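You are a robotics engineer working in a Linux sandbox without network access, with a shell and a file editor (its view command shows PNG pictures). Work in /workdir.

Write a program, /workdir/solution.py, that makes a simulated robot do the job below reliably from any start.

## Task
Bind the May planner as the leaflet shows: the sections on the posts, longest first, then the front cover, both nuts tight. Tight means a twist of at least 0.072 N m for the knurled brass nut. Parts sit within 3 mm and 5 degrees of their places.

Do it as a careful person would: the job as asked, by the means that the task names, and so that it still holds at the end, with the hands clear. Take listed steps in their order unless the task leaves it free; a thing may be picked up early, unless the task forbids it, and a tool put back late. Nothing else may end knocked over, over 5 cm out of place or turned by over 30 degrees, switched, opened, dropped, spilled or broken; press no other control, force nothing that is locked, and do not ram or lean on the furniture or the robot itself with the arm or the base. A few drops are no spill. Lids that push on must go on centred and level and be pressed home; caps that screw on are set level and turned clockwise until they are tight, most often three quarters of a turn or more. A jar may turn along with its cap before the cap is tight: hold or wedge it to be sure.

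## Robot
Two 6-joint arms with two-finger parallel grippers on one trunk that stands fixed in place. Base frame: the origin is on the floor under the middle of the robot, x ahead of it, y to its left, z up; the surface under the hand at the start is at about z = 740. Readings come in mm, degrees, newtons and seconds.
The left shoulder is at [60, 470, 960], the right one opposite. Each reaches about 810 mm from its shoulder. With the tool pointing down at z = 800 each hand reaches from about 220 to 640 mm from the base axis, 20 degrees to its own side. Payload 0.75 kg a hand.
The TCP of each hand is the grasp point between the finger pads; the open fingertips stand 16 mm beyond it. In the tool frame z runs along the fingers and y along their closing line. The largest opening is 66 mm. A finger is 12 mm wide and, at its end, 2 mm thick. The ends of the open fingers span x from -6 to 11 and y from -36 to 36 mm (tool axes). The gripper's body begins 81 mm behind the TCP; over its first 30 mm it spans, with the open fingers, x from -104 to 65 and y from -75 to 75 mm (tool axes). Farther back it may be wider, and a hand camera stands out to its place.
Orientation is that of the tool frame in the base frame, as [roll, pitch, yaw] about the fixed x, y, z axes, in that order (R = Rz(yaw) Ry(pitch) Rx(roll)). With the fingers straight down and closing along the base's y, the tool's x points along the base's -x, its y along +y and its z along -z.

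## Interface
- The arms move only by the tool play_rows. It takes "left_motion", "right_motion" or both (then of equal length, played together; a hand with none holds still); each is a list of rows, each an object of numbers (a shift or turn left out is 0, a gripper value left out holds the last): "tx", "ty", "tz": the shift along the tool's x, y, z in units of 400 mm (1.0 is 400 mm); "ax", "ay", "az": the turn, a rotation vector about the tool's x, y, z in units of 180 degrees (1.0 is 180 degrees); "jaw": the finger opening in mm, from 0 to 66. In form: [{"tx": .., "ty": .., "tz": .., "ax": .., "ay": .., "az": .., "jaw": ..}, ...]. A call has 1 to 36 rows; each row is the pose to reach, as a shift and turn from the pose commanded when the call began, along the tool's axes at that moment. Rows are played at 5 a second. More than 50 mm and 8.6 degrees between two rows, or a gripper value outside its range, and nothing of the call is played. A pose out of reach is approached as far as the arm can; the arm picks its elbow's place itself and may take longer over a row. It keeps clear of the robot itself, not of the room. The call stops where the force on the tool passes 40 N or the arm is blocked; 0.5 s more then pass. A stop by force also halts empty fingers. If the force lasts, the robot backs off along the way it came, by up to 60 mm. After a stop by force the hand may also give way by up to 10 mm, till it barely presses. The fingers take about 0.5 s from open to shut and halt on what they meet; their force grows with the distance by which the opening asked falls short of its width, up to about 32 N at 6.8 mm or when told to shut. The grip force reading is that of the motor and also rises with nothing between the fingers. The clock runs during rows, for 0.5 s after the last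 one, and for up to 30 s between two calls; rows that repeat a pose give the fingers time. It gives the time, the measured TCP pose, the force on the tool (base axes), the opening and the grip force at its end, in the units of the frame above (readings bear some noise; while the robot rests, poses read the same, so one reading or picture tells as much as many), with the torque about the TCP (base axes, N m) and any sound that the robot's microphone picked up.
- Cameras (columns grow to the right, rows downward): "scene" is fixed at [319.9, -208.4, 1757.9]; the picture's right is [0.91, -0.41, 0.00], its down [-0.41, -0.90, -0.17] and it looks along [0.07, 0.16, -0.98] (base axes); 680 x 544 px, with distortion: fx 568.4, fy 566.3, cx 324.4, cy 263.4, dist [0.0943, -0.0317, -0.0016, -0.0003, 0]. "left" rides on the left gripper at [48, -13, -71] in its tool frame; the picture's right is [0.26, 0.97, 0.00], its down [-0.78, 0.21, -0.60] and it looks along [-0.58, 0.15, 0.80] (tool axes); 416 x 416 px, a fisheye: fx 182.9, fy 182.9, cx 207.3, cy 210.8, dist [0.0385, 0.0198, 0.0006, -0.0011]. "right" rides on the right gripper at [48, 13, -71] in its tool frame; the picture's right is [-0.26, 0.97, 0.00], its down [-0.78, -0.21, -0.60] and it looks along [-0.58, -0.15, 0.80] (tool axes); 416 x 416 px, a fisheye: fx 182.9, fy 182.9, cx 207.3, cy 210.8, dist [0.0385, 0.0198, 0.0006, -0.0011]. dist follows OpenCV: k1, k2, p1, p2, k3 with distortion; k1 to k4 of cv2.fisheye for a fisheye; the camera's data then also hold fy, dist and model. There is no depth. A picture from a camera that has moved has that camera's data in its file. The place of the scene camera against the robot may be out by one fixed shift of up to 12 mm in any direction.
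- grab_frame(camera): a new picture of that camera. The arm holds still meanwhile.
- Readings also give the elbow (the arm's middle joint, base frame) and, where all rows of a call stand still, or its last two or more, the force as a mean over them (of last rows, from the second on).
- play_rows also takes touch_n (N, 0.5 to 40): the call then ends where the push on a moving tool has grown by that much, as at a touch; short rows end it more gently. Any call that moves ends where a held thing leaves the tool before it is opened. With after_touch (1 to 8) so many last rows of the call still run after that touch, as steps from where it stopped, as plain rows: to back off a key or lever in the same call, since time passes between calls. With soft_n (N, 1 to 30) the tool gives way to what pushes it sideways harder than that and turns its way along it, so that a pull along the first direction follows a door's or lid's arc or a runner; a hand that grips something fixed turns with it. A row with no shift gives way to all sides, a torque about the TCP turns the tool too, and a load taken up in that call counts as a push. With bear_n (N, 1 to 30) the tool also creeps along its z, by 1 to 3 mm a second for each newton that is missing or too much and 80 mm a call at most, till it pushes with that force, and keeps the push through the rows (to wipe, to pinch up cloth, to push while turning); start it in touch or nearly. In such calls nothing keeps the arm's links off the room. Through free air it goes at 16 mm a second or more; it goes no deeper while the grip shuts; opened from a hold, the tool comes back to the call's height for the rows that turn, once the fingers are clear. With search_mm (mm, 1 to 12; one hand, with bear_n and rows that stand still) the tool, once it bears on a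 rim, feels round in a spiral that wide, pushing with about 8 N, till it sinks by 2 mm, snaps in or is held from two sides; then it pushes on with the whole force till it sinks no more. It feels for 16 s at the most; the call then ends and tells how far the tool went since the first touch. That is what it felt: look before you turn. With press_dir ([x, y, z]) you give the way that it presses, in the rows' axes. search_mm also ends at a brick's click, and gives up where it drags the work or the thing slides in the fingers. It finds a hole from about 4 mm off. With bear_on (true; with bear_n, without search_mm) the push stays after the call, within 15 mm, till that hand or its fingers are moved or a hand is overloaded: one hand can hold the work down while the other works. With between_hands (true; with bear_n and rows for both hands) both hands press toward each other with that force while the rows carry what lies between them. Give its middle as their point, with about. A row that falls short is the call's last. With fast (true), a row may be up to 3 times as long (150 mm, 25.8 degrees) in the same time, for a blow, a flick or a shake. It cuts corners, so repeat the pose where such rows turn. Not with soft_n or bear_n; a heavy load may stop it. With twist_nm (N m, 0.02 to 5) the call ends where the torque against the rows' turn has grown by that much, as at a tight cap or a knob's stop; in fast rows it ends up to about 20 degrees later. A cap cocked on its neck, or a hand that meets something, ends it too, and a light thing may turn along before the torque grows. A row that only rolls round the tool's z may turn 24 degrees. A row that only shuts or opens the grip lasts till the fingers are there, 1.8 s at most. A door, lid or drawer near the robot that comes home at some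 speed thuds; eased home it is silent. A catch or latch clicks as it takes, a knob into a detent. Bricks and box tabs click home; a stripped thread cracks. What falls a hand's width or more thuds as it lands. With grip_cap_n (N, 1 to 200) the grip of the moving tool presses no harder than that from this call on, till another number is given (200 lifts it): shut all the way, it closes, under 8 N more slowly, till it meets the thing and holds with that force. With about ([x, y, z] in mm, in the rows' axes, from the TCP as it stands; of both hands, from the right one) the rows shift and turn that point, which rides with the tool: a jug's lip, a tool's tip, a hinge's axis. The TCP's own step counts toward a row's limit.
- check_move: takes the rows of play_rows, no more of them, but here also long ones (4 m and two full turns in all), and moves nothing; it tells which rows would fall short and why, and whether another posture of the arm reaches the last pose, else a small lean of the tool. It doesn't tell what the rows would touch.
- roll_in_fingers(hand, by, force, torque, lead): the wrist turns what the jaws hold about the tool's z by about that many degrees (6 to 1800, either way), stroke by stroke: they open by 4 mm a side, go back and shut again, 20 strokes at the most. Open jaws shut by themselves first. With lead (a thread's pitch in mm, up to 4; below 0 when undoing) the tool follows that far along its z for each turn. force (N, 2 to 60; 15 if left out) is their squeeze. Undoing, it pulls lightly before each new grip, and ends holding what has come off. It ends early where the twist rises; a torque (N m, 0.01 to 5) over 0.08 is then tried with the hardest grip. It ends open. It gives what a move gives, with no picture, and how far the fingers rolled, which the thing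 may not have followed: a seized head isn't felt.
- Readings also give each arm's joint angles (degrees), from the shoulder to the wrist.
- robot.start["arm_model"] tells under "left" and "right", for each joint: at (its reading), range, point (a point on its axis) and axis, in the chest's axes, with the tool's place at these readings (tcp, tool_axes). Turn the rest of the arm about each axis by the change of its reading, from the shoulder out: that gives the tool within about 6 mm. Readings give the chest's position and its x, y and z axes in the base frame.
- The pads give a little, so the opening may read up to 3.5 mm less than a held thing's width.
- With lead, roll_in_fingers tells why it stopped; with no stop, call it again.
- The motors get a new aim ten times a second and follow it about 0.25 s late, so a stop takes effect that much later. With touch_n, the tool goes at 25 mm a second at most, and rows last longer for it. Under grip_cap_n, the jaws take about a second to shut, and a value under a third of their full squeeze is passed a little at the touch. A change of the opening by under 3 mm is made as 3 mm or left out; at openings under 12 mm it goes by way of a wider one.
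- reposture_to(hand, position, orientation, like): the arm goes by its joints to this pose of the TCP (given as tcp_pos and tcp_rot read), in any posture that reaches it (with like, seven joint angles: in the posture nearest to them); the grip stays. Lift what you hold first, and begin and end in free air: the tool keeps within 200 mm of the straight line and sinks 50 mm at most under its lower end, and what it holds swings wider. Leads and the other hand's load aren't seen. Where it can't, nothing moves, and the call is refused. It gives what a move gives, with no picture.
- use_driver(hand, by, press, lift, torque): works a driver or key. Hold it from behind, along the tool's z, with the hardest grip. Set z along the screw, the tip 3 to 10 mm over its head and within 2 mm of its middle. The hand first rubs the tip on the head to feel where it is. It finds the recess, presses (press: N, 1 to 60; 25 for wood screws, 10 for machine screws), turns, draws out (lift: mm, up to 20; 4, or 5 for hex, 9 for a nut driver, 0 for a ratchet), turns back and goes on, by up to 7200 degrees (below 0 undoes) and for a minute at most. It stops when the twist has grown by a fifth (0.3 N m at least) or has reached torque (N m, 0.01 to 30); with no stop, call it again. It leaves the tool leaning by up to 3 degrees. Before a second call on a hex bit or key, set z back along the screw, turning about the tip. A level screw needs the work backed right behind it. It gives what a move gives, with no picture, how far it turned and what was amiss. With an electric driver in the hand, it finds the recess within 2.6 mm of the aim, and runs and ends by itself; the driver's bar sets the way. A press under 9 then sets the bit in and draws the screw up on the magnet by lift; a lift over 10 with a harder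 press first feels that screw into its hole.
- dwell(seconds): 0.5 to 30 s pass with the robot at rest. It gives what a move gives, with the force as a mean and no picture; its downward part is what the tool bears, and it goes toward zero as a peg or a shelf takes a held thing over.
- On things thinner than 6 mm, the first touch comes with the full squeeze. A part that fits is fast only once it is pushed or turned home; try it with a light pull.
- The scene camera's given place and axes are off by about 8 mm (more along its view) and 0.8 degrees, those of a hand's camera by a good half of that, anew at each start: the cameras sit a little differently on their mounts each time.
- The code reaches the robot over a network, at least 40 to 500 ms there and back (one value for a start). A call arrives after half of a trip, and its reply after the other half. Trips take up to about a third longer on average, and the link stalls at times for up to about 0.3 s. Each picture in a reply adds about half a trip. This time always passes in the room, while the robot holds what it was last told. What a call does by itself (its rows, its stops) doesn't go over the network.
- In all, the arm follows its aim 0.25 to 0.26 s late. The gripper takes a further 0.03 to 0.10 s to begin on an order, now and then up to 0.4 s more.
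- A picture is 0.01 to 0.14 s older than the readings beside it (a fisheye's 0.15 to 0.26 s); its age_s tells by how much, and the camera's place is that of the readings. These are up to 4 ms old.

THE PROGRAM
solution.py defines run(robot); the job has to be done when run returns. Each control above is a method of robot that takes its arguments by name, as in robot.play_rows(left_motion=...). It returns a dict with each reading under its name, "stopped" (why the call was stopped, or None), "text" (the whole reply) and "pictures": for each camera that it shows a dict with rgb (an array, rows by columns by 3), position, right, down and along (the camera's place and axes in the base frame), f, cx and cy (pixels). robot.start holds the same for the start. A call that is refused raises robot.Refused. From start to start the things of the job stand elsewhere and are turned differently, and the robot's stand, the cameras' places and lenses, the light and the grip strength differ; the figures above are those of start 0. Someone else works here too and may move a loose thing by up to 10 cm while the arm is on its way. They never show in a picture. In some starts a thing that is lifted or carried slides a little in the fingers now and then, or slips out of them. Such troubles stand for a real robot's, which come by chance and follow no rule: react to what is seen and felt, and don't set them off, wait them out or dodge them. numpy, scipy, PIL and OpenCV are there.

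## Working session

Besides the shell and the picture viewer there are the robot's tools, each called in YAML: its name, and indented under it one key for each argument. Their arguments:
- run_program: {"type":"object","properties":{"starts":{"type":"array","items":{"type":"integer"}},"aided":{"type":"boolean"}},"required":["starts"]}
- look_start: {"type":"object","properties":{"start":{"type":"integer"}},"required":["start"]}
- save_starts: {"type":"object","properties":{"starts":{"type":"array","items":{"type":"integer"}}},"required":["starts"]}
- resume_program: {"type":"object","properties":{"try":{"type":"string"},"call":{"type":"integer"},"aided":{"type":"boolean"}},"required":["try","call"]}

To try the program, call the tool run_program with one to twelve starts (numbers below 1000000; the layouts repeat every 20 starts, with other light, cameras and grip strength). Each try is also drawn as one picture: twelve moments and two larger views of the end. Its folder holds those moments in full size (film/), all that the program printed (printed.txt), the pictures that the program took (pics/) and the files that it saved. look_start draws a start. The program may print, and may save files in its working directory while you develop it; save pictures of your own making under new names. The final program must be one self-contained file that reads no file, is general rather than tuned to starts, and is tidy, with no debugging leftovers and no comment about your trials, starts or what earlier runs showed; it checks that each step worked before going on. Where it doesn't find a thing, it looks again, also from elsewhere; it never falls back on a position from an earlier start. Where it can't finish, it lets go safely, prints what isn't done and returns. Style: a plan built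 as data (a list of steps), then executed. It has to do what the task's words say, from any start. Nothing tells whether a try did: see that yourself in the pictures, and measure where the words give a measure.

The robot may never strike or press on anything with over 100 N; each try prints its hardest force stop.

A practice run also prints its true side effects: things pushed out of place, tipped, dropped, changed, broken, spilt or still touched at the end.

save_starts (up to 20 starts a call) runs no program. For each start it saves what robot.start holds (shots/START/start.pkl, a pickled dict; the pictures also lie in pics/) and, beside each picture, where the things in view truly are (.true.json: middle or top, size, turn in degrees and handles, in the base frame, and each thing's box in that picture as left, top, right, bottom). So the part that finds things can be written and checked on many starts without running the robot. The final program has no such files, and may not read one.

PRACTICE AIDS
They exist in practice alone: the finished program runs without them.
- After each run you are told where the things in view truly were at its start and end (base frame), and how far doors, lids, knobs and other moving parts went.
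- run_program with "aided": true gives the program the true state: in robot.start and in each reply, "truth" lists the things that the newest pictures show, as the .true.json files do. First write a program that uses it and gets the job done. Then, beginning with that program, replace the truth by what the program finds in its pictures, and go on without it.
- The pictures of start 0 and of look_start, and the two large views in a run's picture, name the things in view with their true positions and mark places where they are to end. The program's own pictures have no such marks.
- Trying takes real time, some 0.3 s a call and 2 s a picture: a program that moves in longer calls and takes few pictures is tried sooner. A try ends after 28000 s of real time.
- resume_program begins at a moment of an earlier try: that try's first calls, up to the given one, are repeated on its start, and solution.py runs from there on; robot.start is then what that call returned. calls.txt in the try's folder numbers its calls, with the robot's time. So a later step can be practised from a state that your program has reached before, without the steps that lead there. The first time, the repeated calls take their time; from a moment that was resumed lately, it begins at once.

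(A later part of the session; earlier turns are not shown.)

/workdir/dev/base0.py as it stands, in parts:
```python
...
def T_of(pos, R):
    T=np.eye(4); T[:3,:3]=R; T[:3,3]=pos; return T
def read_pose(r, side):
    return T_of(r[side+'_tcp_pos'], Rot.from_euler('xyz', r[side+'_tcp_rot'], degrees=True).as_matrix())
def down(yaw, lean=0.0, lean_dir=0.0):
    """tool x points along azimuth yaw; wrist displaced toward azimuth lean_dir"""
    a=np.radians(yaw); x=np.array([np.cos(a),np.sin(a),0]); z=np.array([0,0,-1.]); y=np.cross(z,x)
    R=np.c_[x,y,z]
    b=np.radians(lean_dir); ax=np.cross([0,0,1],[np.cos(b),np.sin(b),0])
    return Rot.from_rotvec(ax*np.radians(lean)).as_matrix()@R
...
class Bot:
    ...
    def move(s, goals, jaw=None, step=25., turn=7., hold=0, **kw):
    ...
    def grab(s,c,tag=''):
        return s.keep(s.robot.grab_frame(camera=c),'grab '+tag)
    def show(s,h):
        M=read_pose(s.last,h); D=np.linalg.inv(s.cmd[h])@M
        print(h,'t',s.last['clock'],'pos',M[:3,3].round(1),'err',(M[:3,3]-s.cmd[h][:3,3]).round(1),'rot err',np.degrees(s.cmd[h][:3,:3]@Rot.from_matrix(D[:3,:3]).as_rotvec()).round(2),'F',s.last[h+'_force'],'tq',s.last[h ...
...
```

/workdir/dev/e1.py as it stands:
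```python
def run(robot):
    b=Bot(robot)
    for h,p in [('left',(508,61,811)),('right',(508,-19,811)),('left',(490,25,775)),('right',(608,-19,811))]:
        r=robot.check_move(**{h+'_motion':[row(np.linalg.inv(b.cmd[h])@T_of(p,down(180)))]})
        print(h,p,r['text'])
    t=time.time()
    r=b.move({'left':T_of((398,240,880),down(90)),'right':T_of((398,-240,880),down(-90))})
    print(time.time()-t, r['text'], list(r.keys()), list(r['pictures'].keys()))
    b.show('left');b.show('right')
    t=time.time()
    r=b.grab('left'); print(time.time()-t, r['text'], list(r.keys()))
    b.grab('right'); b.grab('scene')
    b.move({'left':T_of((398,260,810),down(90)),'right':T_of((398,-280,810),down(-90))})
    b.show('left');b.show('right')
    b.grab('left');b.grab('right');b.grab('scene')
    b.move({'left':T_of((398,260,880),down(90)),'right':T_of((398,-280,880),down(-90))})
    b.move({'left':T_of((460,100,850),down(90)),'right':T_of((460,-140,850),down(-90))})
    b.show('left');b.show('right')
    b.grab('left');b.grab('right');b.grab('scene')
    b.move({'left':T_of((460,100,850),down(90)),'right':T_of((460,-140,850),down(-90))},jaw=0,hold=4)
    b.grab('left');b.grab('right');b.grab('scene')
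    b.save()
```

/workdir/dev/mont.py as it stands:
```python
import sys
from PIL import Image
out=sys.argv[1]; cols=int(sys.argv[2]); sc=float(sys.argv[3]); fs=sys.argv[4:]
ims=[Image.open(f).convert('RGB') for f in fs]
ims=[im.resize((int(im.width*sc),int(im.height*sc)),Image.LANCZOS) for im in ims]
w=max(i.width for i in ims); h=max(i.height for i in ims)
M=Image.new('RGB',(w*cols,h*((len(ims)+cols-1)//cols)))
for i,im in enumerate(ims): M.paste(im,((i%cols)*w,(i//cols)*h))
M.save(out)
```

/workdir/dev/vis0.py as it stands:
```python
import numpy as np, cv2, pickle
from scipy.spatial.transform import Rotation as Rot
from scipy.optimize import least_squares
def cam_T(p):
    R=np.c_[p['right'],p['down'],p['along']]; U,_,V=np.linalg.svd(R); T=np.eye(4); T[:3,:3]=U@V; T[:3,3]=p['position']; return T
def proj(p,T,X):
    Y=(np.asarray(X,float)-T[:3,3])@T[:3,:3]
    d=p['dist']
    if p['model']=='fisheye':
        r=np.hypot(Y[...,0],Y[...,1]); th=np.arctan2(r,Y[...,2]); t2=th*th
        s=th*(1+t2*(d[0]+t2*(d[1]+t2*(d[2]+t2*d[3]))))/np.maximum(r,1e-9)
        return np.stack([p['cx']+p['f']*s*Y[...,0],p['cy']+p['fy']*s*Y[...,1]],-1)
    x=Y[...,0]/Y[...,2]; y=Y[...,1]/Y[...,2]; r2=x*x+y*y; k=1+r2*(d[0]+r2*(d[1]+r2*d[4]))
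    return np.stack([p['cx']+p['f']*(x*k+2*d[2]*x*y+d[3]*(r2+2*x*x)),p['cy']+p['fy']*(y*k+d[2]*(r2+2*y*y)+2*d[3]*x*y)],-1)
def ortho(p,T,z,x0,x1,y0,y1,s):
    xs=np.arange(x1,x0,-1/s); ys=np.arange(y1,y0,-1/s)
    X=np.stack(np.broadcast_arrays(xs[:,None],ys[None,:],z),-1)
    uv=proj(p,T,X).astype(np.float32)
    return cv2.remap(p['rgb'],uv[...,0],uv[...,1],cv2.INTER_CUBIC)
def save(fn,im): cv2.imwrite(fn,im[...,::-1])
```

View /tmp/a.png

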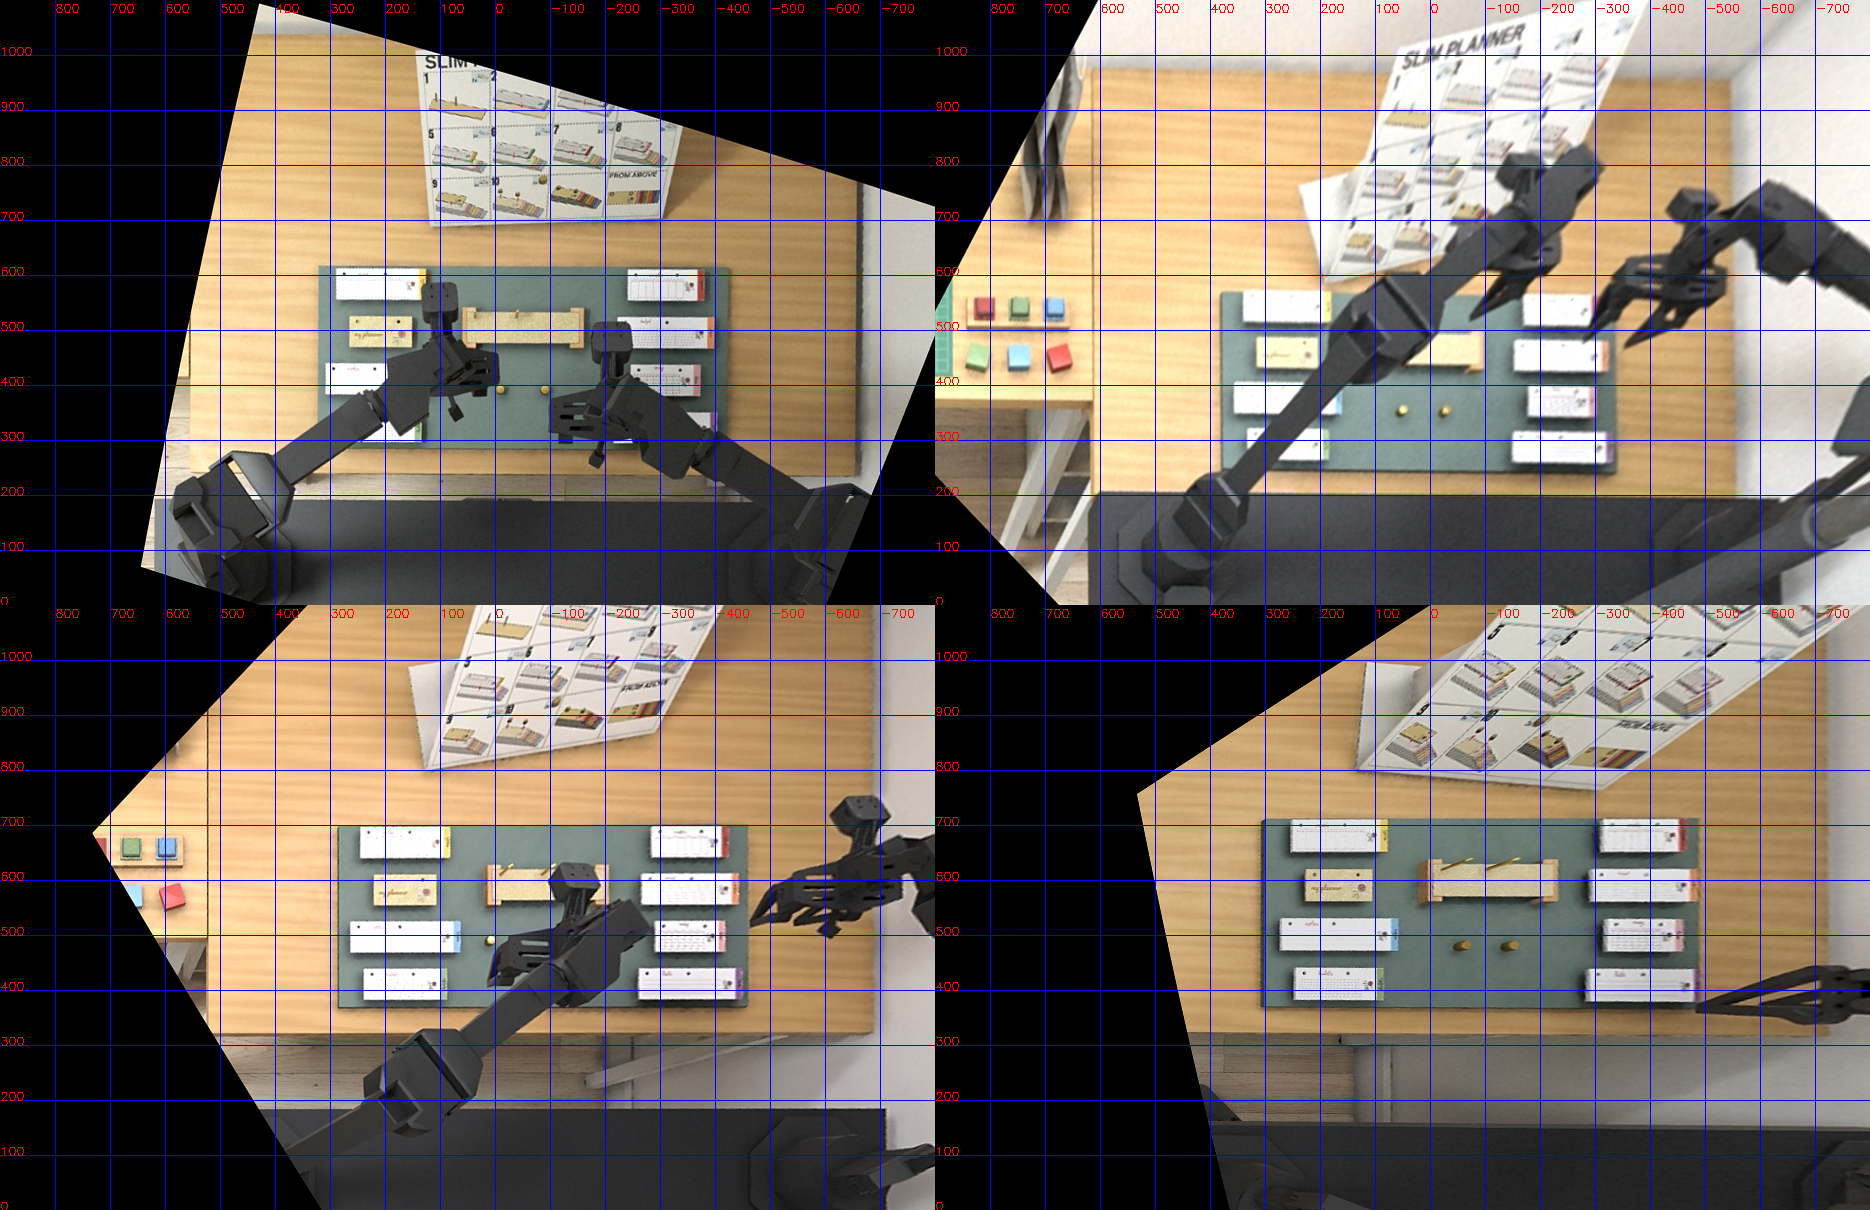

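View /tmp/b.png

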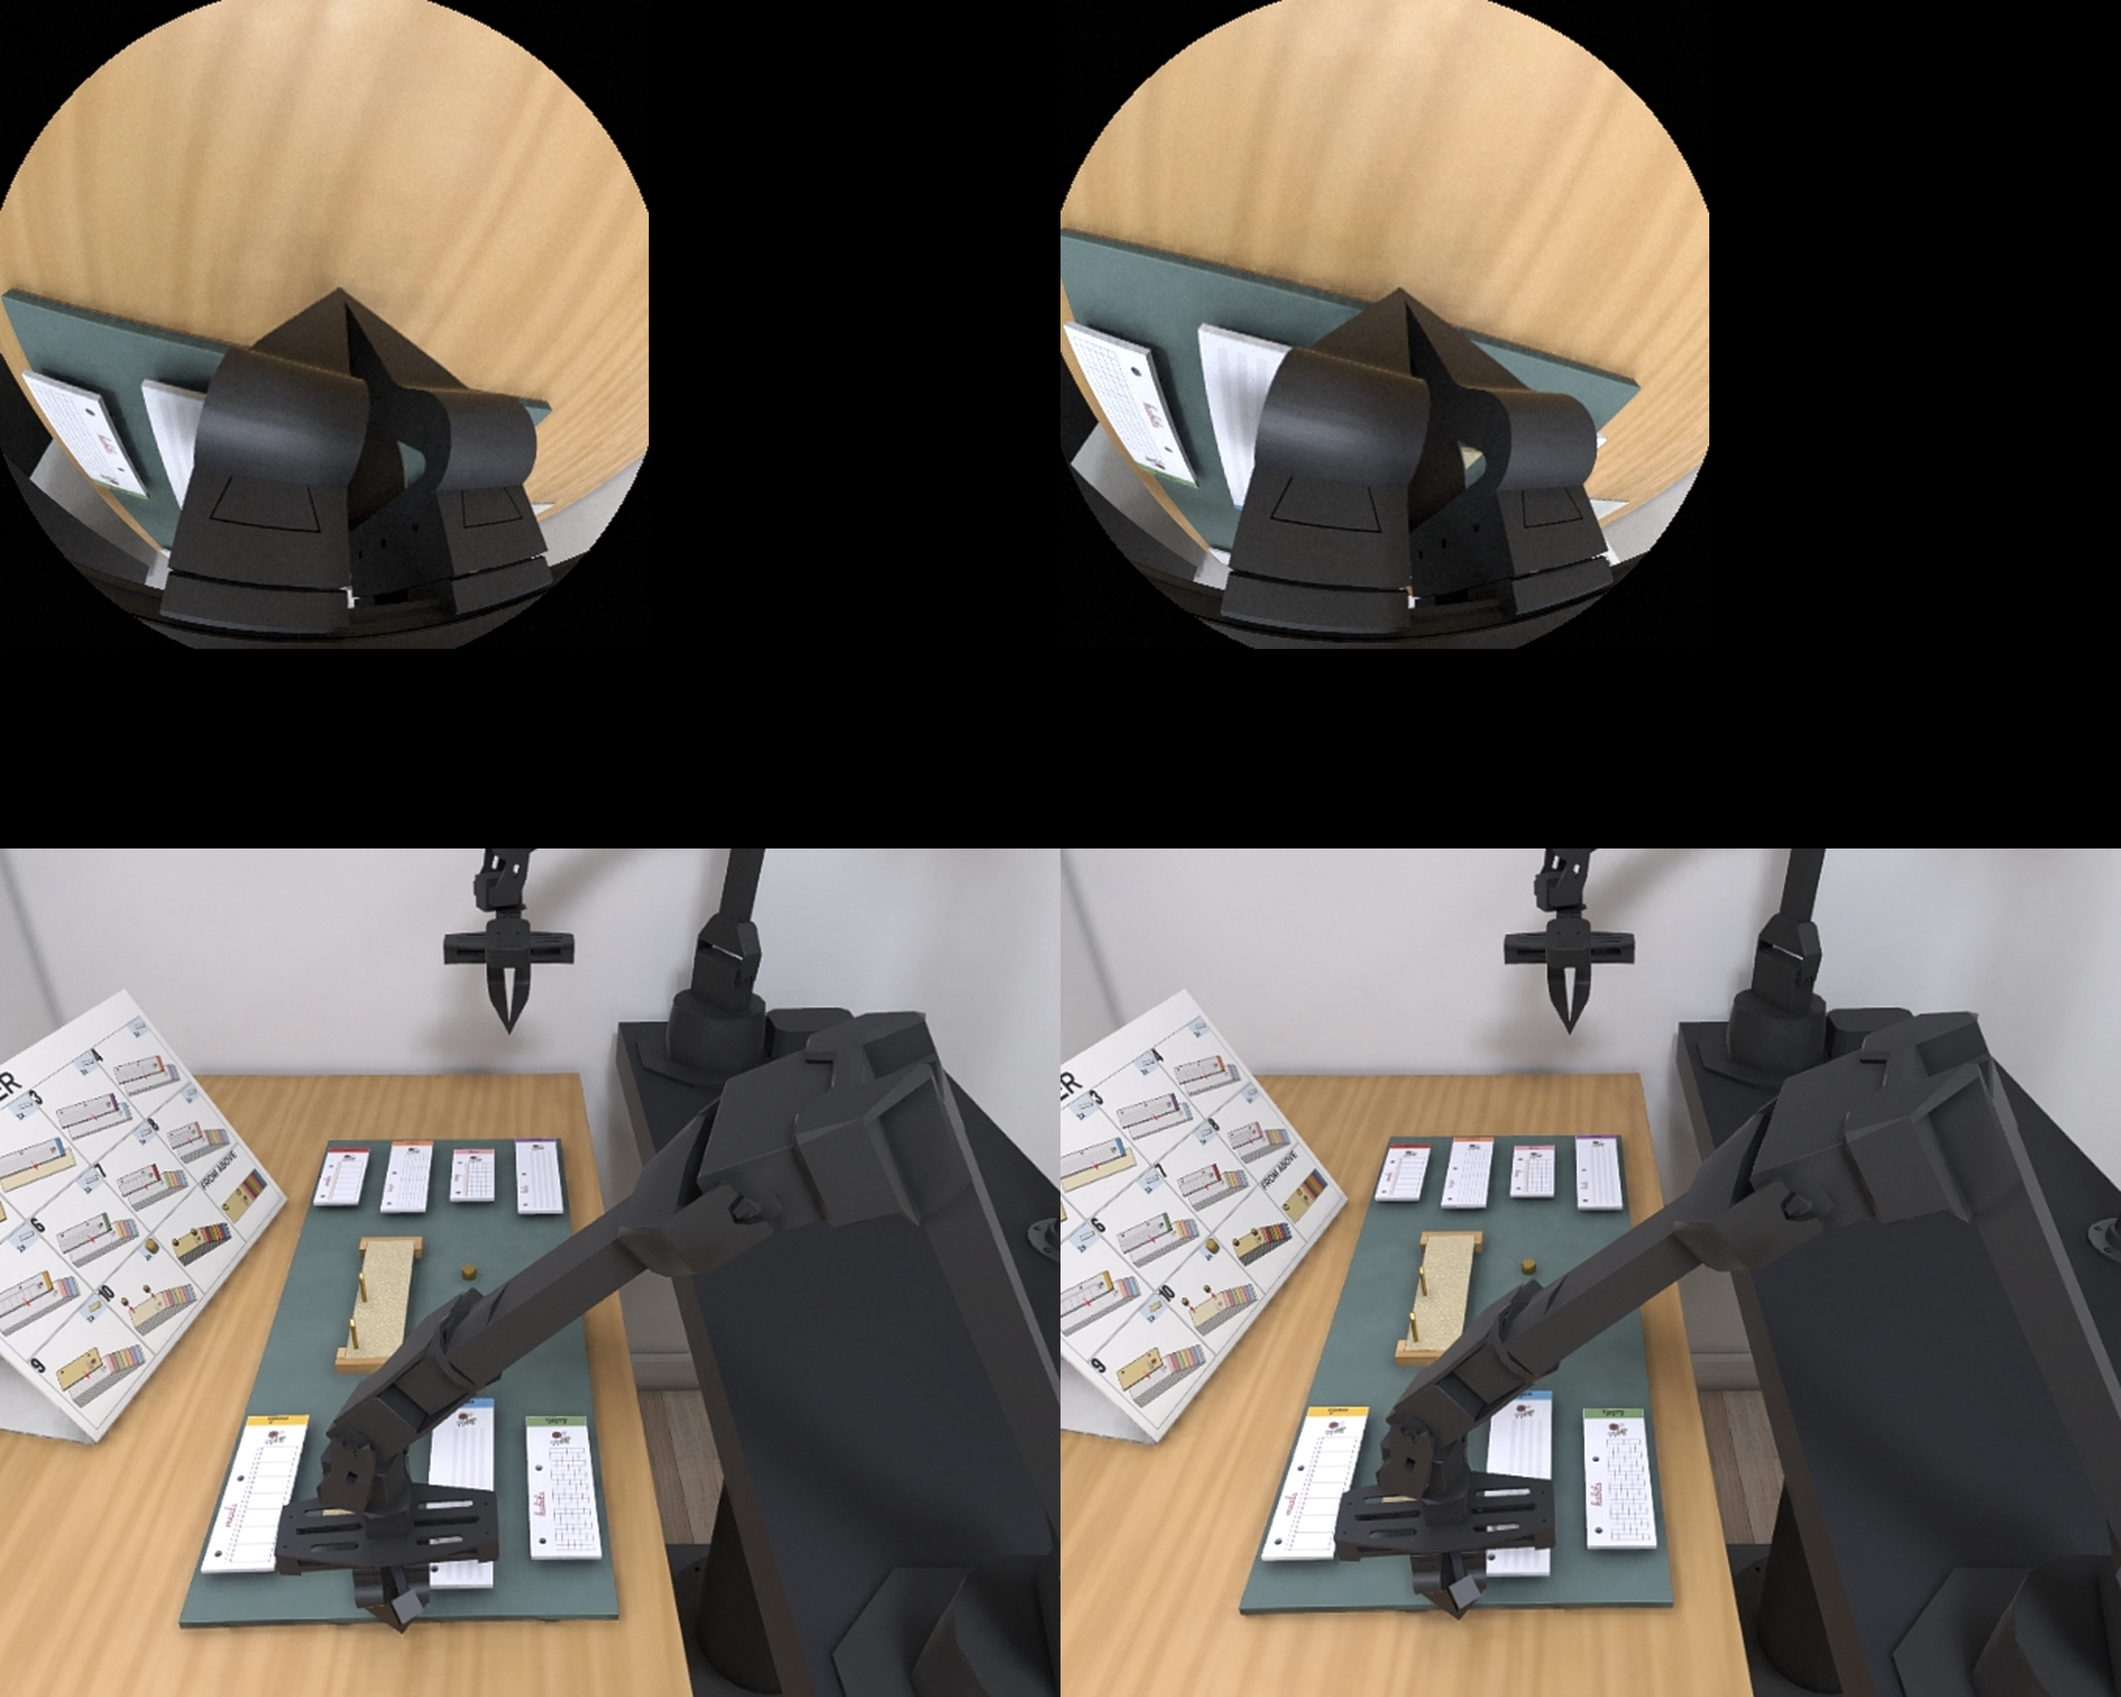

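```bash
cd /workdir; cat > /tmp/t.py <<'EOF'
import sys; sys.path.insert(0,'dev')
from vis0 import *
out=[]
for c in ('left','right'):
    acc=np.zeros((416,416))
    for s in range(20):
        d=pickle.load(open(f'shots/{s}/start.pkl','rb')); p=d['pictures'][c]
        R=Rot.from_euler('xyz',d[c+'_tcp_rot'],degrees=True).as_matrix()
        T=cam_T(p)
        if s<6: print(c,s,(R.T@(T[:3,3]-d[c+'_tcp_pos'])).round(1),(R.T@T[:3,:3]).T.round(3).tolist(),p['f'],p['fy'],p['cx'],p['cy'],p['dist'])
        acc+=p['rgb'].max(2)<60
    out.append(cv2.resize((acc*12).astype(np.uint8),None,fx=2,fy=2))
top=np.hstack(out)[...,None].repeat(3,2)
L=pickle.load(open('runs/003_start4/log.pkl','rb'))
ps=[r['pictures']['left'] for t,c,r in L if 'left' in r['pictures']]
g=lambda im:(255*(im/255.)**0.5).astype(np.uint8)
a=cv2.resize(g(ps[1]['rgb'][150:254,90:194]),None,fx=8,fy=8,interpolation=cv2.INTER_CUBIC)
b=cv2.resize(g(ps[2]['rgb'][180:284,230:334]),None,fx=8,fy=8,interpolation=cv2.INTER_CUBIC)
save('/tmp/a.png',np.vstack([top,np.hstack([a,b])]))
EOF
python3 /tmp/t.py
```

```text
left 0 [ 47.8 -12.3 -70.1] [[0.255, 0.967, -0.0], [-0.775, 0.204, -0.598], [-0.578, 0.153, 0.802]] 182.9 182.9 207.3 210.8 [ 0.0385  0.0198  0.0006 -0.0011]
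left 1 [ 47.8 -12.2 -70.1] [[0.255, 0.967, -0.001], [-0.777, 0.204, -0.596], [-0.576, 0.152, 0.803]] 182.9 182.9 207.3 210.8 [ 0.0385  0.0198  0.0006 -0.0011]
left 2 [ 48.5 -12.4 -70.1] [[0.256, 0.967, 0.002], [-0.775, 0.207, -0.597], [-0.577, 0.151, 0.802]] 182.9 182.9 207.3 210.8 [ 0.0385  0.0198  0.0006 -0.0011]
left 3 [ 48.3 -12.5 -70.3] [[0.257, 0.966, -0.003], [-0.777, 0.205, -0.595], [-0.574, 0.155, 0.804]] 182.9 182.9 207.3 210.8 [ 0.0385  0.0198  0.0006 -0.0011]
left 4 [ 47.5 -12.3 -69.9] [[0.256, 0.967, -0.0], [-0.776, 0.205, -0.596], [-0.576, 0.153, 0.803]] 182.9 182.9 207.3 210.8 [ 0.0385  0.0198  0.0006 -0.0011]
left 5 [ 47.5 -13.  -69.9] [[0.255, 0.967, -0.002], [-0.776, 0.203, -0.598], [-0.578, 0.154, 0.802]] 182.9 182.9 207.3 210.8 [ 0.0385  0.0198  0.0006 -0.0011]
right 0 [ 48.5  12.9 -71.1] [[-0.257, 0.966, 0.0], [-0.776, -0.207, -0.596], [-0.576, -0.154, 0.803]] 182.9 182.9 207.3 210.8 [ 0.0385  0.0198  0.0006 -0.0011]
right 1 [ 48.4  12.5 -71.1] [[-0.257, 0.966, -0.0], [-0.776, -0.206, -0.596], [-0.576, -0.153, 0.803]] 182.9 182.9 207.3 210.8 [ 0.0385  0.0198  0.0006 -0.0011]
right 2 [ 47.9  12.1 -71.4] [[-0.256, 0.967, 0.002], [-0.776, -0.205, -0.597], [-0.577, -0.155, 0.802]] 182.9 182.9 207.3 210.8 [ 0.0385  0.0198  0.0006 -0.0011]
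right 3 [ 48.3  12.3 -70.9] [[-0.255, 0.967, -0.0], [-0.777, -0.205, -0.595], [-0.576, -0.151, 0.804]] 182.9 182.9 207.3 210.8 [ 0.0385  0.0198  0.0006 -0.0011]
right 4 [ 48.5  13.3 -71. ] [[-0.257, 0.966, 0.001], [-0.776, -0.206, -0.596], [-0.576, -0.154, 0.803]] 182.9 182.9 207.3 210.8 [ 0.0385  0.0198  0.0006 -0.0011]
right 5 [ 48.3  13.4 -71.3] [[-0.257, 0.967, -0.001], [-0.775, -0.207, -0.597], [-0.577, -0.152, 0.803]] 182.9 182.9 207.3 210.8 [ 0.0385  0.0198  0.0006 -0.0011]
```

View /tmp/a.png

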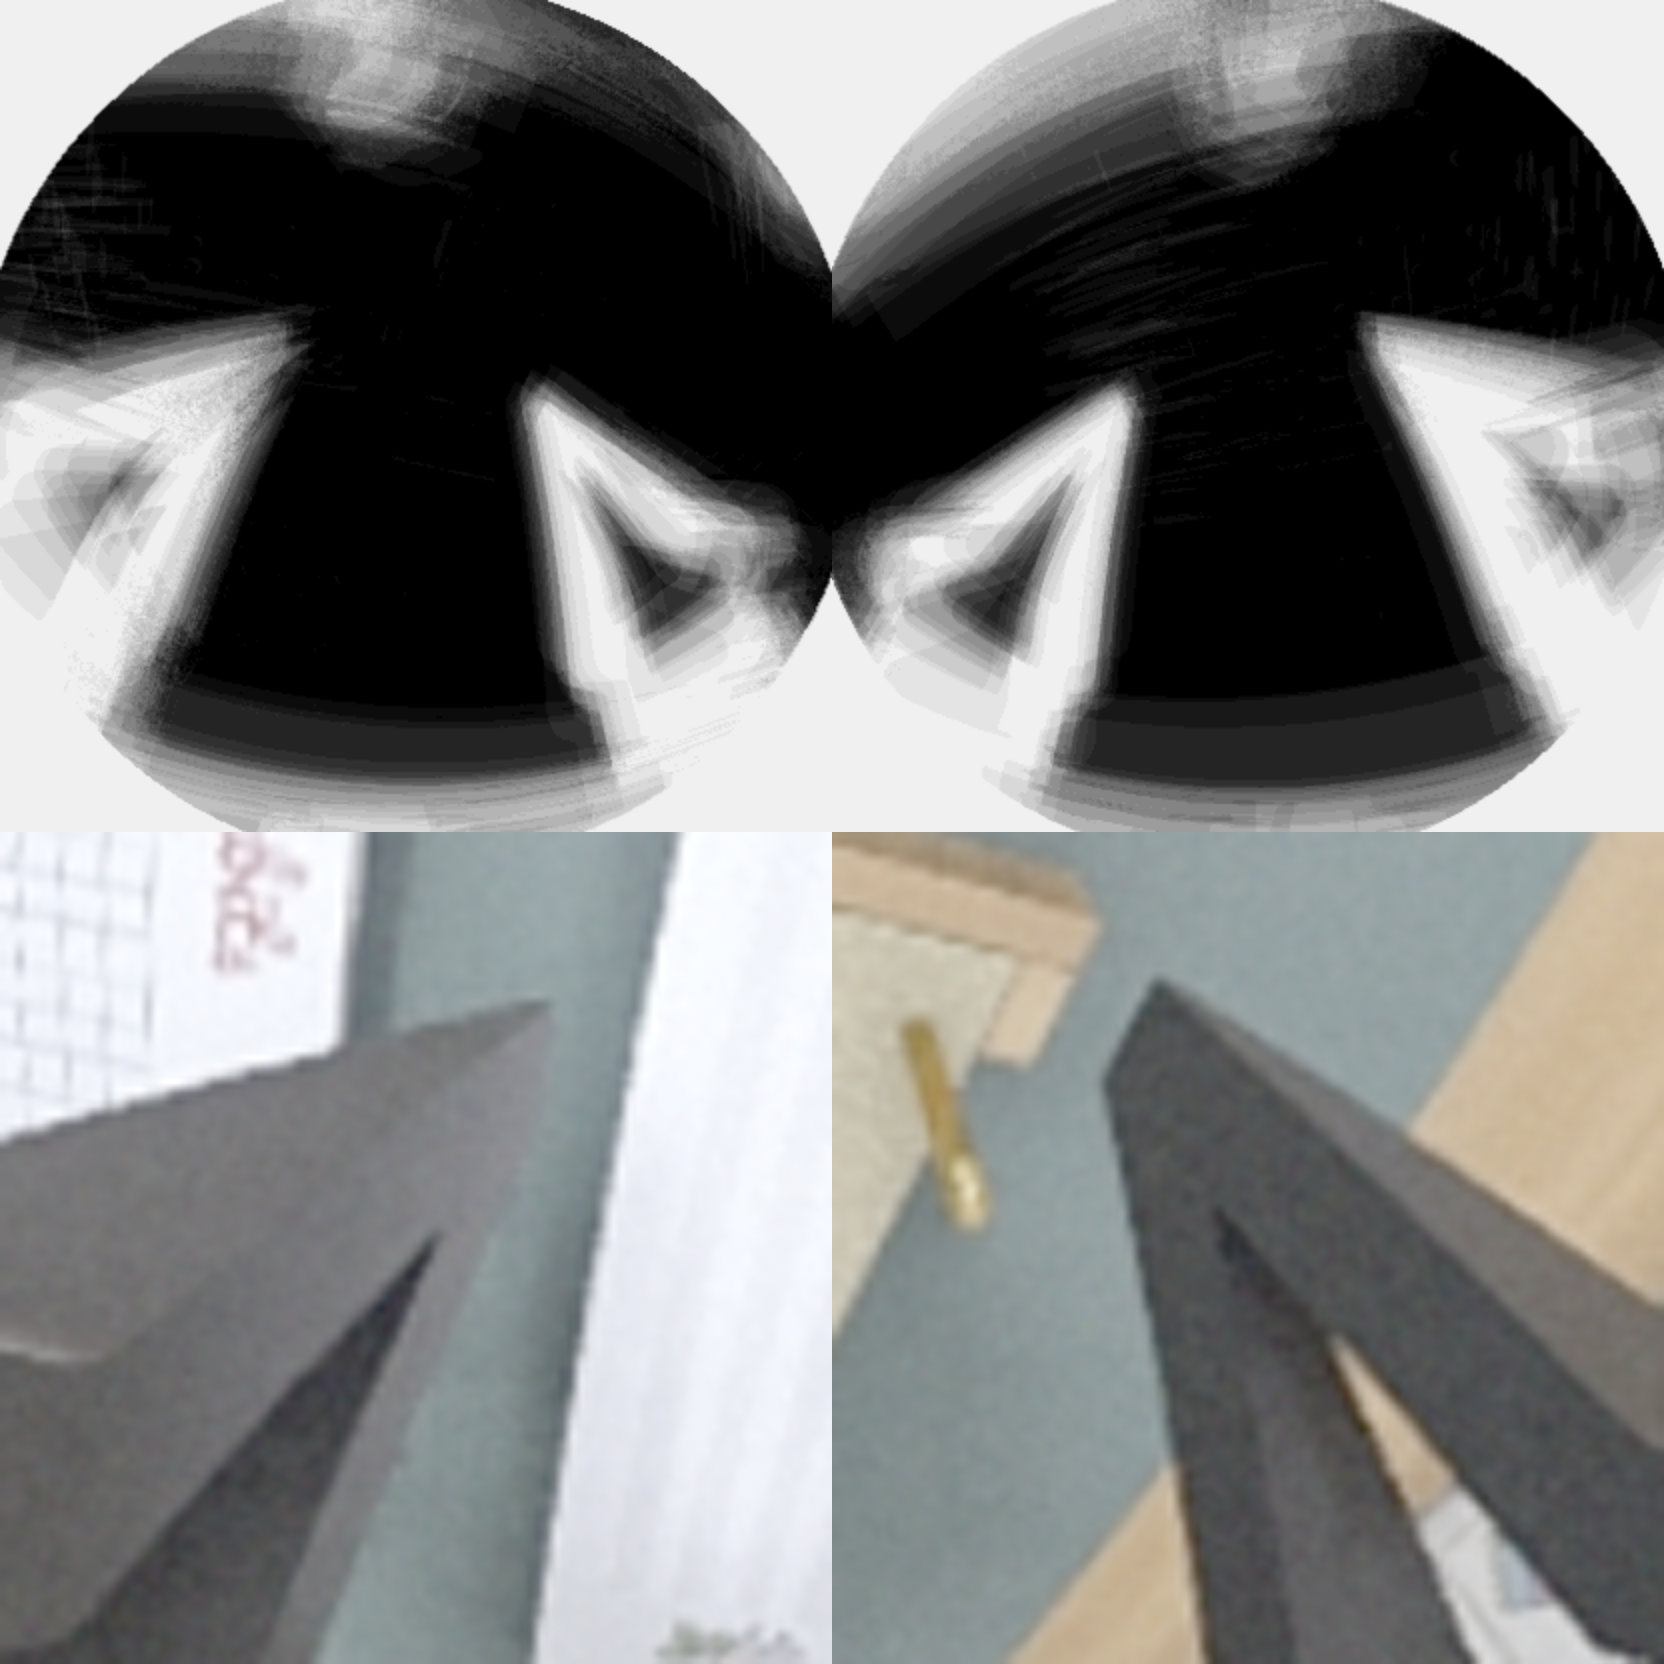

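```bash
cd /workdir; cat > dev/e3.py <<'EOF'
def run(robot):
    b=Bot(robot)
    def both(x,y,z,lean=12,jaw=None,tag='',hold=2,yaw=0):
        b.move({'left':T_of((x,y-25,z),down(-90+yaw,lean,90)),'right':T_of((x,-y-25,z),down(90-yaw,lean,-90))},jaw=jaw,hold=hold,step=35,turn=8)
        b.grab('left',tag); b.grab('right',tag)
    both(400,300,950,0,tag='survey')
    both(440,470,830,0,jaw=66,tag='jaw')
    for j in (55,44,33,20):
        both(440,470,830,0,jaw=j,tag='jaw',hold=4)
    both(440,300,880,12,jaw=66,tag='far')
    for x in (313,398,483,560):
        both(x,290,810,12,tag='pick')
    both(450,290,860,12,tag='pick',yaw=20)
    both(450,290,860,0,tag='pick',yaw=-20)
    b.move({'right':T_of((400,-350,900),down(90,12,-90))})
    def one(h,x,y,z,lean=12,tag=''):
        s=1 if h=='left' else -1
        b.move({h:T_of((x,y,z),down(-90*s,lean,90*s))},hold=2); b.grab(h,tag); b.show(h)
    for p in [(445,20,870),(445,20,835),(448,20,835),(451,20,835),(448,20,835),(445,20,835),(445,23,835),(445,26,835),(445,23,835),(445,20,835),(445,20,830),(445,20,825),(445,20,830),(400,60,835)]:
        one('left',*p,tag='stack')
    one('left',490,25,840,25,tag='stack')
    b.move({'left':T_of((400,350,900),down(-90,12,90))})
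    for p in [(445,-20,870),(445,-20,835),(448,-20,835),(451,-20,835),(448,-20,835),(445,-20,835),(445,-23,835),(445,-26,835),(445,-23,835),(445,-20,835),(445,-20,830),(445,-20,825),(445,-20,830),(400,-60,835)]:
        one('right',*p,tag='stack')
    one('right',490,-25,840,25,tag='stack')
    b.save()
EOF
cat dev/base0.py dev/e3.py > solution.py
```

```text
(no output)
```

run_program:
  starts: [0,6,8,9,10]

```text
start 0: the program crashed; ended at 46 s after 42 calls; force stops 0; side effects: none; picture: runs/005_start0/film.png
truly, at the start (base frame, mm): blue planner section middle [397.0, 230.0, 760.0], turned -90.0 degrees; purple planner section middle [313.0, -280.0, 760.0], turned -90.0 degrees; orange planner section middle [483.0, -280.0, 760.0], turned -90.0 degrees; yellow planner section middle [567.0, 230.0, 760.0], turned -90.0 degrees; green planner section middle [312.0, 230.0, 760.0], turned -90.0 degrees; red planner section middle [568.0, -280.0, 760.0], turned -90.0 degrees; pink planner section middle [398.0, -280.0, 760.0], turned -90.0 degrees; planner front cover middle [482.0, 230.0, 759.0], turned -90.0 degrees; knurled brass nut middle [380.0, 15.0, 755.0], turned 90.0 degrees; knurled brass nut middle [380.0, -65.0, 755.0], turned 90.0 degrees; binding board middle [440.0, -25.0, 752.0], turned -90.0 degrees; planner back board middle [490.0, -25.0, 781.0], turned -90.0 degrees
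truly, at the end (base frame, mm): blue planner section middle [397.0, 230.0, 760.0], turned -90.0 degrees; purple planner section middle [313.0, -280.0, 760.0], turned -90.0 degrees; orange planner section middle [483.0, -280.0, 760.0], turned -90.0 degrees; yellow planner section middle [567.0, 230.0, 760.0], turned -90.0 degrees; green planner section middle [312.0, 230.0, 760.0], turned -90.0 degrees; red planner section middle [568.0, -280.0, 760.0], turned -90.0 degrees; pink planner section middle [398.0, -280.0, 760.0], turned -90.0 degrees; planner front cover middle [482.0, 230.0, 759.0], turned -90.0 degrees; knurled brass nut middle [380.0, 15.0, 755.0], turned 90.0 degrees; knurled brass nut middle [380.0, -65.0, 755.0], turned 90.0 degrees; planner back board middle [490.0, -25.0, 781.0], turned -90.0 degrees; binding board middle [440.0, -25.0, 752.0], turned -90.0 degrees; binding leaflet middle [803.0, -57.0, 873.0], turned -77.0 degrees
Traceback (most recent call last):
  File "solution.py", line 72, in run
    one('left',*p,tag='stack')
    ~~~^^^^^^^^^^^^^^^^^^^^^^^
  File "solution.py", line 70, in one
    b.move({h:T_of((x,y,z),down(-90*s,lean,90*s))},hold=2); b.grab(h,tag); b.show(h)
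                                                                           ~~~~~~^^^
  File "solution.py", line 49, in show
    M=read_pose(s.last,h); D=np.linalg.inv(s.cmd[h])@M
  File "solution.py", line 7, in read_pose
    return T_of(r[side+'_tcp_pos'], Rot.from_euler('xyz', r[side+'_tcp_rot'], degrees=True).as_matrix())
                ~^^^^^^^^^^^^^^^^^
KeyError: 'left_tcp_pos'

start 6: the program crashed; ended at 34 s after 42 calls; force stops 0; side effects: none; picture: runs/005_start6/film.png
truly, at the start (base frame, mm): blue planner section middle [398.0, 230.0, 760.0], turned -90.0 degrees; purple planner section middle [313.0, -280.0, 760.0], turned -90.0 degrees; orange planner section middle [483.0, -280.0, 760.0], turned -90.0 degrees; yellow planner section middle [568.0, 230.0, 760.0], turned -90.0 degrees; green planner section middle [313.0, 230.0, 760.0], turned -90.0 degrees; red planner section middle [568.0, -280.0, 760.0], turned -90.0 degrees; pink planner section middle [397.0, -280.0, 760.0], turned -90.0 degrees; planner front cover middle [482.0, 230.0, 759.0], turned -90.0 degrees; knurled brass nut middle [384.0, 100.0, 755.0], turned -88.0 degrees; knurled brass nut middle [380.0, -65.0, 755.0], turned 90.0 degrees; binding board middle [440.0, -25.0, 752.0], turned -90.0 degrees; planner back board middle [490.0, -25.0, 781.0], turned -90.0 degrees
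truly, at the end (base frame, mm): blue planner section middle [398.0, 230.0, 760.0], turned -90.0 degrees; purple planner section middle [313.0, -280.0, 760.0], turned -90.0 degrees; orange planner section middle [483.0, -280.0, 760.0], turned -90.0 degrees; yellow planner section middle [568.0, 230.0, 760.0], turned -90.0 degrees; green planner section middle [313.0, 230.0, 760.0], turned -90.0 degrees; red planner section middle [568.0, -280.0, 760.0], turned -90.0 degrees; pink planner section middle [397.0, -280.0, 760.0], turned -90.0 degrees; planner front cover middle [482.0, 230.0, 759.0], turned -90.0 degrees; knurled brass nut middle [384.0, 100.0, 755.0], turned -88.0 degrees; knurled brass nut middle [380.0, -65.0, 755.0], turned 90.0 degrees; planner back board middle [490.0, -25.0, 781.0], turned -90.0 degrees; binding board middle [440.0, -25.0, 752.0], turned -90.0 degrees; binding leaflet middle [772.0, -14.0, 873.0], turned -79.0 degrees
Traceback (most recent call last):
  File "solution.py", line 72, in run
    one('left',*p,tag='stack')
    ~~~^^^^^^^^^^^^^^^^^^^^^^^
  File "solution.py", line 70, in one
    b.move({h:T_of((x,y,z),down(-90*s,lean,90*s))},hold=2); b.grab(h,tag); b.show(h)
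                                                                           ~~~~~~^^^
  File "solution.py", line 49, in show
    M=read_pose(s.last,h); D=np.linalg.inv(s.cmd[h])@M
  File "solution.py", line 7, in read_pose
    return T_of(r[side+'_tcp_pos'], Rot.from_euler('xyz', r[side+'_tcp_rot'], degrees=True).as_matrix())
                ~^^^^^^^^^^^^^^^^^
KeyError: 'left_tcp_pos'

start 8: the program crashed; ended at 48 s after 42 calls; force stops 0; side effects: none; picture: runs/005_start8/film.png
truly, at the start (base frame, mm): blue planner section middle [398.0, 230.0, 760.0], turned -90.0 degrees; purple planner section middle [313.0, -280.0, 760.0], turned -90.0 degrees; orange planner section middle [483.0, -280.0, 760.0], turned -90.0 degrees; yellow planner section middle [568.0, 230.0, 760.0], turned -90.0 degrees; green planner section middle [313.0, 230.0, 760.0], turned -90.0 degrees; red planner section middle [567.0, -280.0, 760.0], turned -90.0 degrees; pink planner section middle [397.0, -280.0, 760.0], turned -90.0 degrees; planner front cover middle [482.0, 230.0, 759.0], turned -90.0 degrees; knurled brass nut middle [380.0, 15.0, 755.0], turned 90.0 degrees; knurled brass nut middle [380.0, -65.0, 755.0], turned 90.0 degrees; binding board middle [440.0, -25.0, 752.0], turned -90.0 degrees; planner back board middle [490.0, -25.0, 781.0], turned -90.0 degrees
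truly, at the end (base frame, mm): blue planner section middle [398.0, 230.0, 760.0], turned -90.0 degrees; purple planner section middle [313.0, -280.0, 760.0], turned -90.0 degrees; orange planner section middle [483.0, -280.0, 760.0], turned -90.0 degrees; yellow planner section middle [568.0, 230.0, 760.0], turned -90.0 degrees; green planner section middle [313.0, 230.0, 760.0], turned -90.0 degrees; red planner section middle [567.0, -280.0, 760.0], turned -90.0 degrees; pink planner section middle [397.0, -280.0, 760.0], turned -90.0 degrees; planner front cover middle [482.0, 230.0, 759.0], turned -90.0 degrees; knurled brass nut middle [380.0, 15.0, 755.0], turned 90.0 degrees; knurled brass nut middle [380.0, -65.0, 755.0], turned 90.0 degrees; planner back board middle [490.0, -25.0, 781.0], turned -90.0 degrees; binding board middle [440.0, -25.0, 752.0], turned -90.0 degrees; binding leaflet middle [772.0, -31.0, 873.0], turned -75.0 degrees
Traceback (most recent call last):
  File "solution.py", line 72, in run
    one('left',*p,tag='stack')
    ~~~^^^^^^^^^^^^^^^^^^^^^^^
  File "solution.py", line 70, in one
    b.move({h:T_of((x,y,z),down(-90*s,lean,90*s))},hold=2); b.grab(h,tag); b.show(h)
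                                                                           ~~~~~~^^^
  File "solution.py", line 49, in show
    M=read_pose(s.last,h); D=np.linalg.inv(s.cmd[h])@M
  File "solution.py", line 7, in read_pose
    return T_of(r[side+'_tcp_pos'], Rot.from_euler('xyz', r[side+'_tcp_rot'], degrees=True).as_matrix())
                ~^^^^^^^^^^^^^^^^^
KeyError: 'left_tcp_pos'

start 9: the program crashed; ended at 41 s after 42 calls; force stops 0; side effects: none; picture: runs/005_start9/film.png
truly, at the start (base frame, mm): blue planner section middle [398.0, 230.0, 760.0], turned -90.0 degrees; purple planner section middle [313.0, -280.0, 760.0], turned -90.0 degrees; orange planner section middle [483.0, -280.0, 760.0], turned -90.0 degrees; yellow planner section middle [568.0, 230.0, 760.0], turned -90.0 degrees; green planner section middle [313.0, 230.0, 760.0], turned -90.0 degrees; red planner section middle [567.0, -280.0, 760.0], turned -90.0 degrees; pink planner section middle [397.0, -280.0, 760.0], turned -90.0 degrees; planner front cover middle [482.0, 230.0, 759.0], turned -90.0 degrees; knurled brass nut middle [379.0, 38.0, 755.0], turned -129.0 degrees; knurled brass nut middle [380.0, -65.0, 755.0], turned 90.0 degrees; binding board middle [440.0, -25.0, 752.0], turned -90.0 degrees; planner back board middle [490.0, -25.0, 781.0], turned -90.0 degrees
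truly, at the end (base frame, mm): blue planner section middle [398.0, 230.0, 760.0], turned -90.0 degrees; purple planner section middle [313.0, -280.0, 760.0], turned -90.0 degrees; orange planner section middle [483.0, -280.0, 760.0], turned -90.0 degrees; yellow planner section middle [568.0, 230.0, 760.0], turned -90.0 degrees; green planner section middle [313.0, 230.0, 760.0], turned -90.0 degrees; red planner section middle [567.0, -280.0, 760.0], turned -90.0 degrees; pink planner section middle [397.0, -280.0, 760.0], turned -90.0 degrees; planner front cover middle [482.0, 230.0, 759.0], turned -90.0 degrees; knurled brass nut middle [379.0, 38.0, 755.0], turned -129.0 degrees; knurled brass nut middle [380.0, -65.0, 755.0], turned 90.0 degrees; planner back board middle [490.0, -25.0, 781.0], turned -90.0 degrees; binding board middle [440.0, -25.0, 752.0], turned -90.0 degrees; binding leaflet middle [807.0, -2.0, 873.0], turned -97.0 degrees
Traceback (most recent call last):
  File "solution.py", line 72, in run
    one('left',*p,tag='stack')
    ~~~^^^^^^^^^^^^^^^^^^^^^^^
  File "solution.py", line 70, in one
    b.move({h:T_of((x,y,z),down(-90*s,lean,90*s))},hold=2); b.grab(h,tag); b.show(h)
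                                                                           ~~~~~~^^^
  File "solution.py", line 49, in show
    M=read_pose(s.last,h); D=np.linalg.inv(s.cmd[h])@M
  File "solution.py", line 7, in read_pose
    return T_of(r[side+'_tcp_pos'], Rot.from_euler('xyz', r[side+'_tcp_rot'], degrees=True).as_matrix())
                ~^^^^^^^^^^^^^^^^^
KeyError: 'left_tcp_pos'

start 10: the program crashed; ended at 32 s after 42 calls; force stops 0; side effects: none; picture: runs/005_start10/film.png
truly, at the start (base frame, mm): blue planner section middle [398.0, 230.0, 760.0], turned -90.0 degrees; purple planner section middle [313.0, -280.0, 760.0], turned -90.0 degrees; orange planner section middle [483.0, -280.0, 760.0], turned -90.0 degrees; yellow planner section middle [568.0, 230.0, 760.0], turned -90.0 degrees; green planner section middle [313.0, 230.0, 760.0], turned -90.0 degrees; red planner section middle [568.0, -280.0, 760.0], turned -90.0 degrees; pink planner section middle [398.0, -280.0, 760.0], turned -90.0 degrees; planner front cover middle [482.0, 230.0, 759.0], turned -90.0 degrees; knurled brass nut middle [379.0, 45.0, 755.0], turned 102.0 degrees; knurled brass nut middle [395.0, -46.0, 755.0], turned 171.0 degrees; binding board middle [440.0, -25.0, 752.0], turned -90.0 degrees; planner back board middle [490.0, -25.0, 781.0], turned -90.0 degrees
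truly, at the end (base frame, mm): blue planner section middle [398.0, 230.0, 760.0], turned -90.0 degrees; purple planner section middle [313.0, -280.0, 760.0], turned -90.0 degrees; orange planner section middle [483.0, -280.0, 760.0], turned -90.0 degrees; yellow planner section middle [568.0, 230.0, 760.0], turned -90.0 degrees; green planner section middle [313.0, 230.0, 760.0], turned -90.0 degrees; red planner section middle [568.0, -280.0, 760.0], turned -90.0 degrees; pink planner section middle [398.0, -280.0, 760.0], turned -90.0 degrees; planner front cover middle [482.0, 230.0, 759.0], turned -90.0 degrees; knurled brass nut middle [379.0, 45.0, 755.0], turned 102.0 degrees; knurled brass nut middle [395.0, -46.0, 755.0], turned 171.0 degrees; planner back board middle [490.0, -25.0, 781.0], turned -90.0 degrees; binding board middle [440.0, -25.0, 752.0], turned -90.0 degrees; binding leaflet middle [776.0, 11.0, 873.0], turned -79.0 degrees
Traceback (most recent call last):
  File "solution.py", line 72, in run
    one('left',*p,tag='stack')
    ~~~^^^^^^^^^^^^^^^^^^^^^^^
  File "solution.py", line 70, in one
    b.move({h:T_of((x,y,z),down(-90*s,lean,90*s))},hold=2); b.grab(h,tag); b.show(h)
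                                                                           ~~~~~~^^^
  File "solution.py", line 49, in show
    M=read_pose(s.last,h); D=np.linalg.inv(s.cmd[h])@M
  File "solution.py", line 7, in read_pose
    return T_of(r[side+'_tcp_pos'], Rot.from_euler('xyz', r[side+'_tcp_rot'], degrees=True).as_matrix())
                ~^^^^^^^^^^^^^^^^^
KeyError: 'left_tcp_pos'
```

```bash
cd /workdir; ls runs; cat runs/*_start6/printed.txt | cut -c1-220; python3 dev/mont.py /tmp/a.png 5 1 $(ls runs/*_start6/pics/*left.png | sed -n '2,4p;7,16p;28,29p')  $(ls runs/*_start6/pics/*right.png | sed -n '2p;9p;15p;16p;29p')
```

```text
003_start4
004_start4
005_start0
005_start10
005_start6
005_start8
005_start9
Traceback (most recent call last):
  File "solution.py", line 72, in run
    one('left',*p,tag='stack')
    ~~~^^^^^^^^^^^^^^^^^^^^^^^
  File "solution.py", line 70, in one
    b.move({h:T_of((x,y,z),down(-90*s,lean,90*s))},hold=2); b.grab(h,tag); b.show(h)
                                                                           ~~~~~~^^^
  File "solution.py", line 49, in show
    M=read_pose(s.last,h); D=np.linalg.inv(s.cmd[h])@M
  File "solution.py", line 7, in read_pose
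    return T_of(r[side+'_tcp_pos'], Rot.from_euler('xyz', r[side+'_tcp_rot'], degrees=True).as_matrix())
                ~^^^^^^^^^^^^^^^^^
KeyError: 'left_tcp_pos'
```

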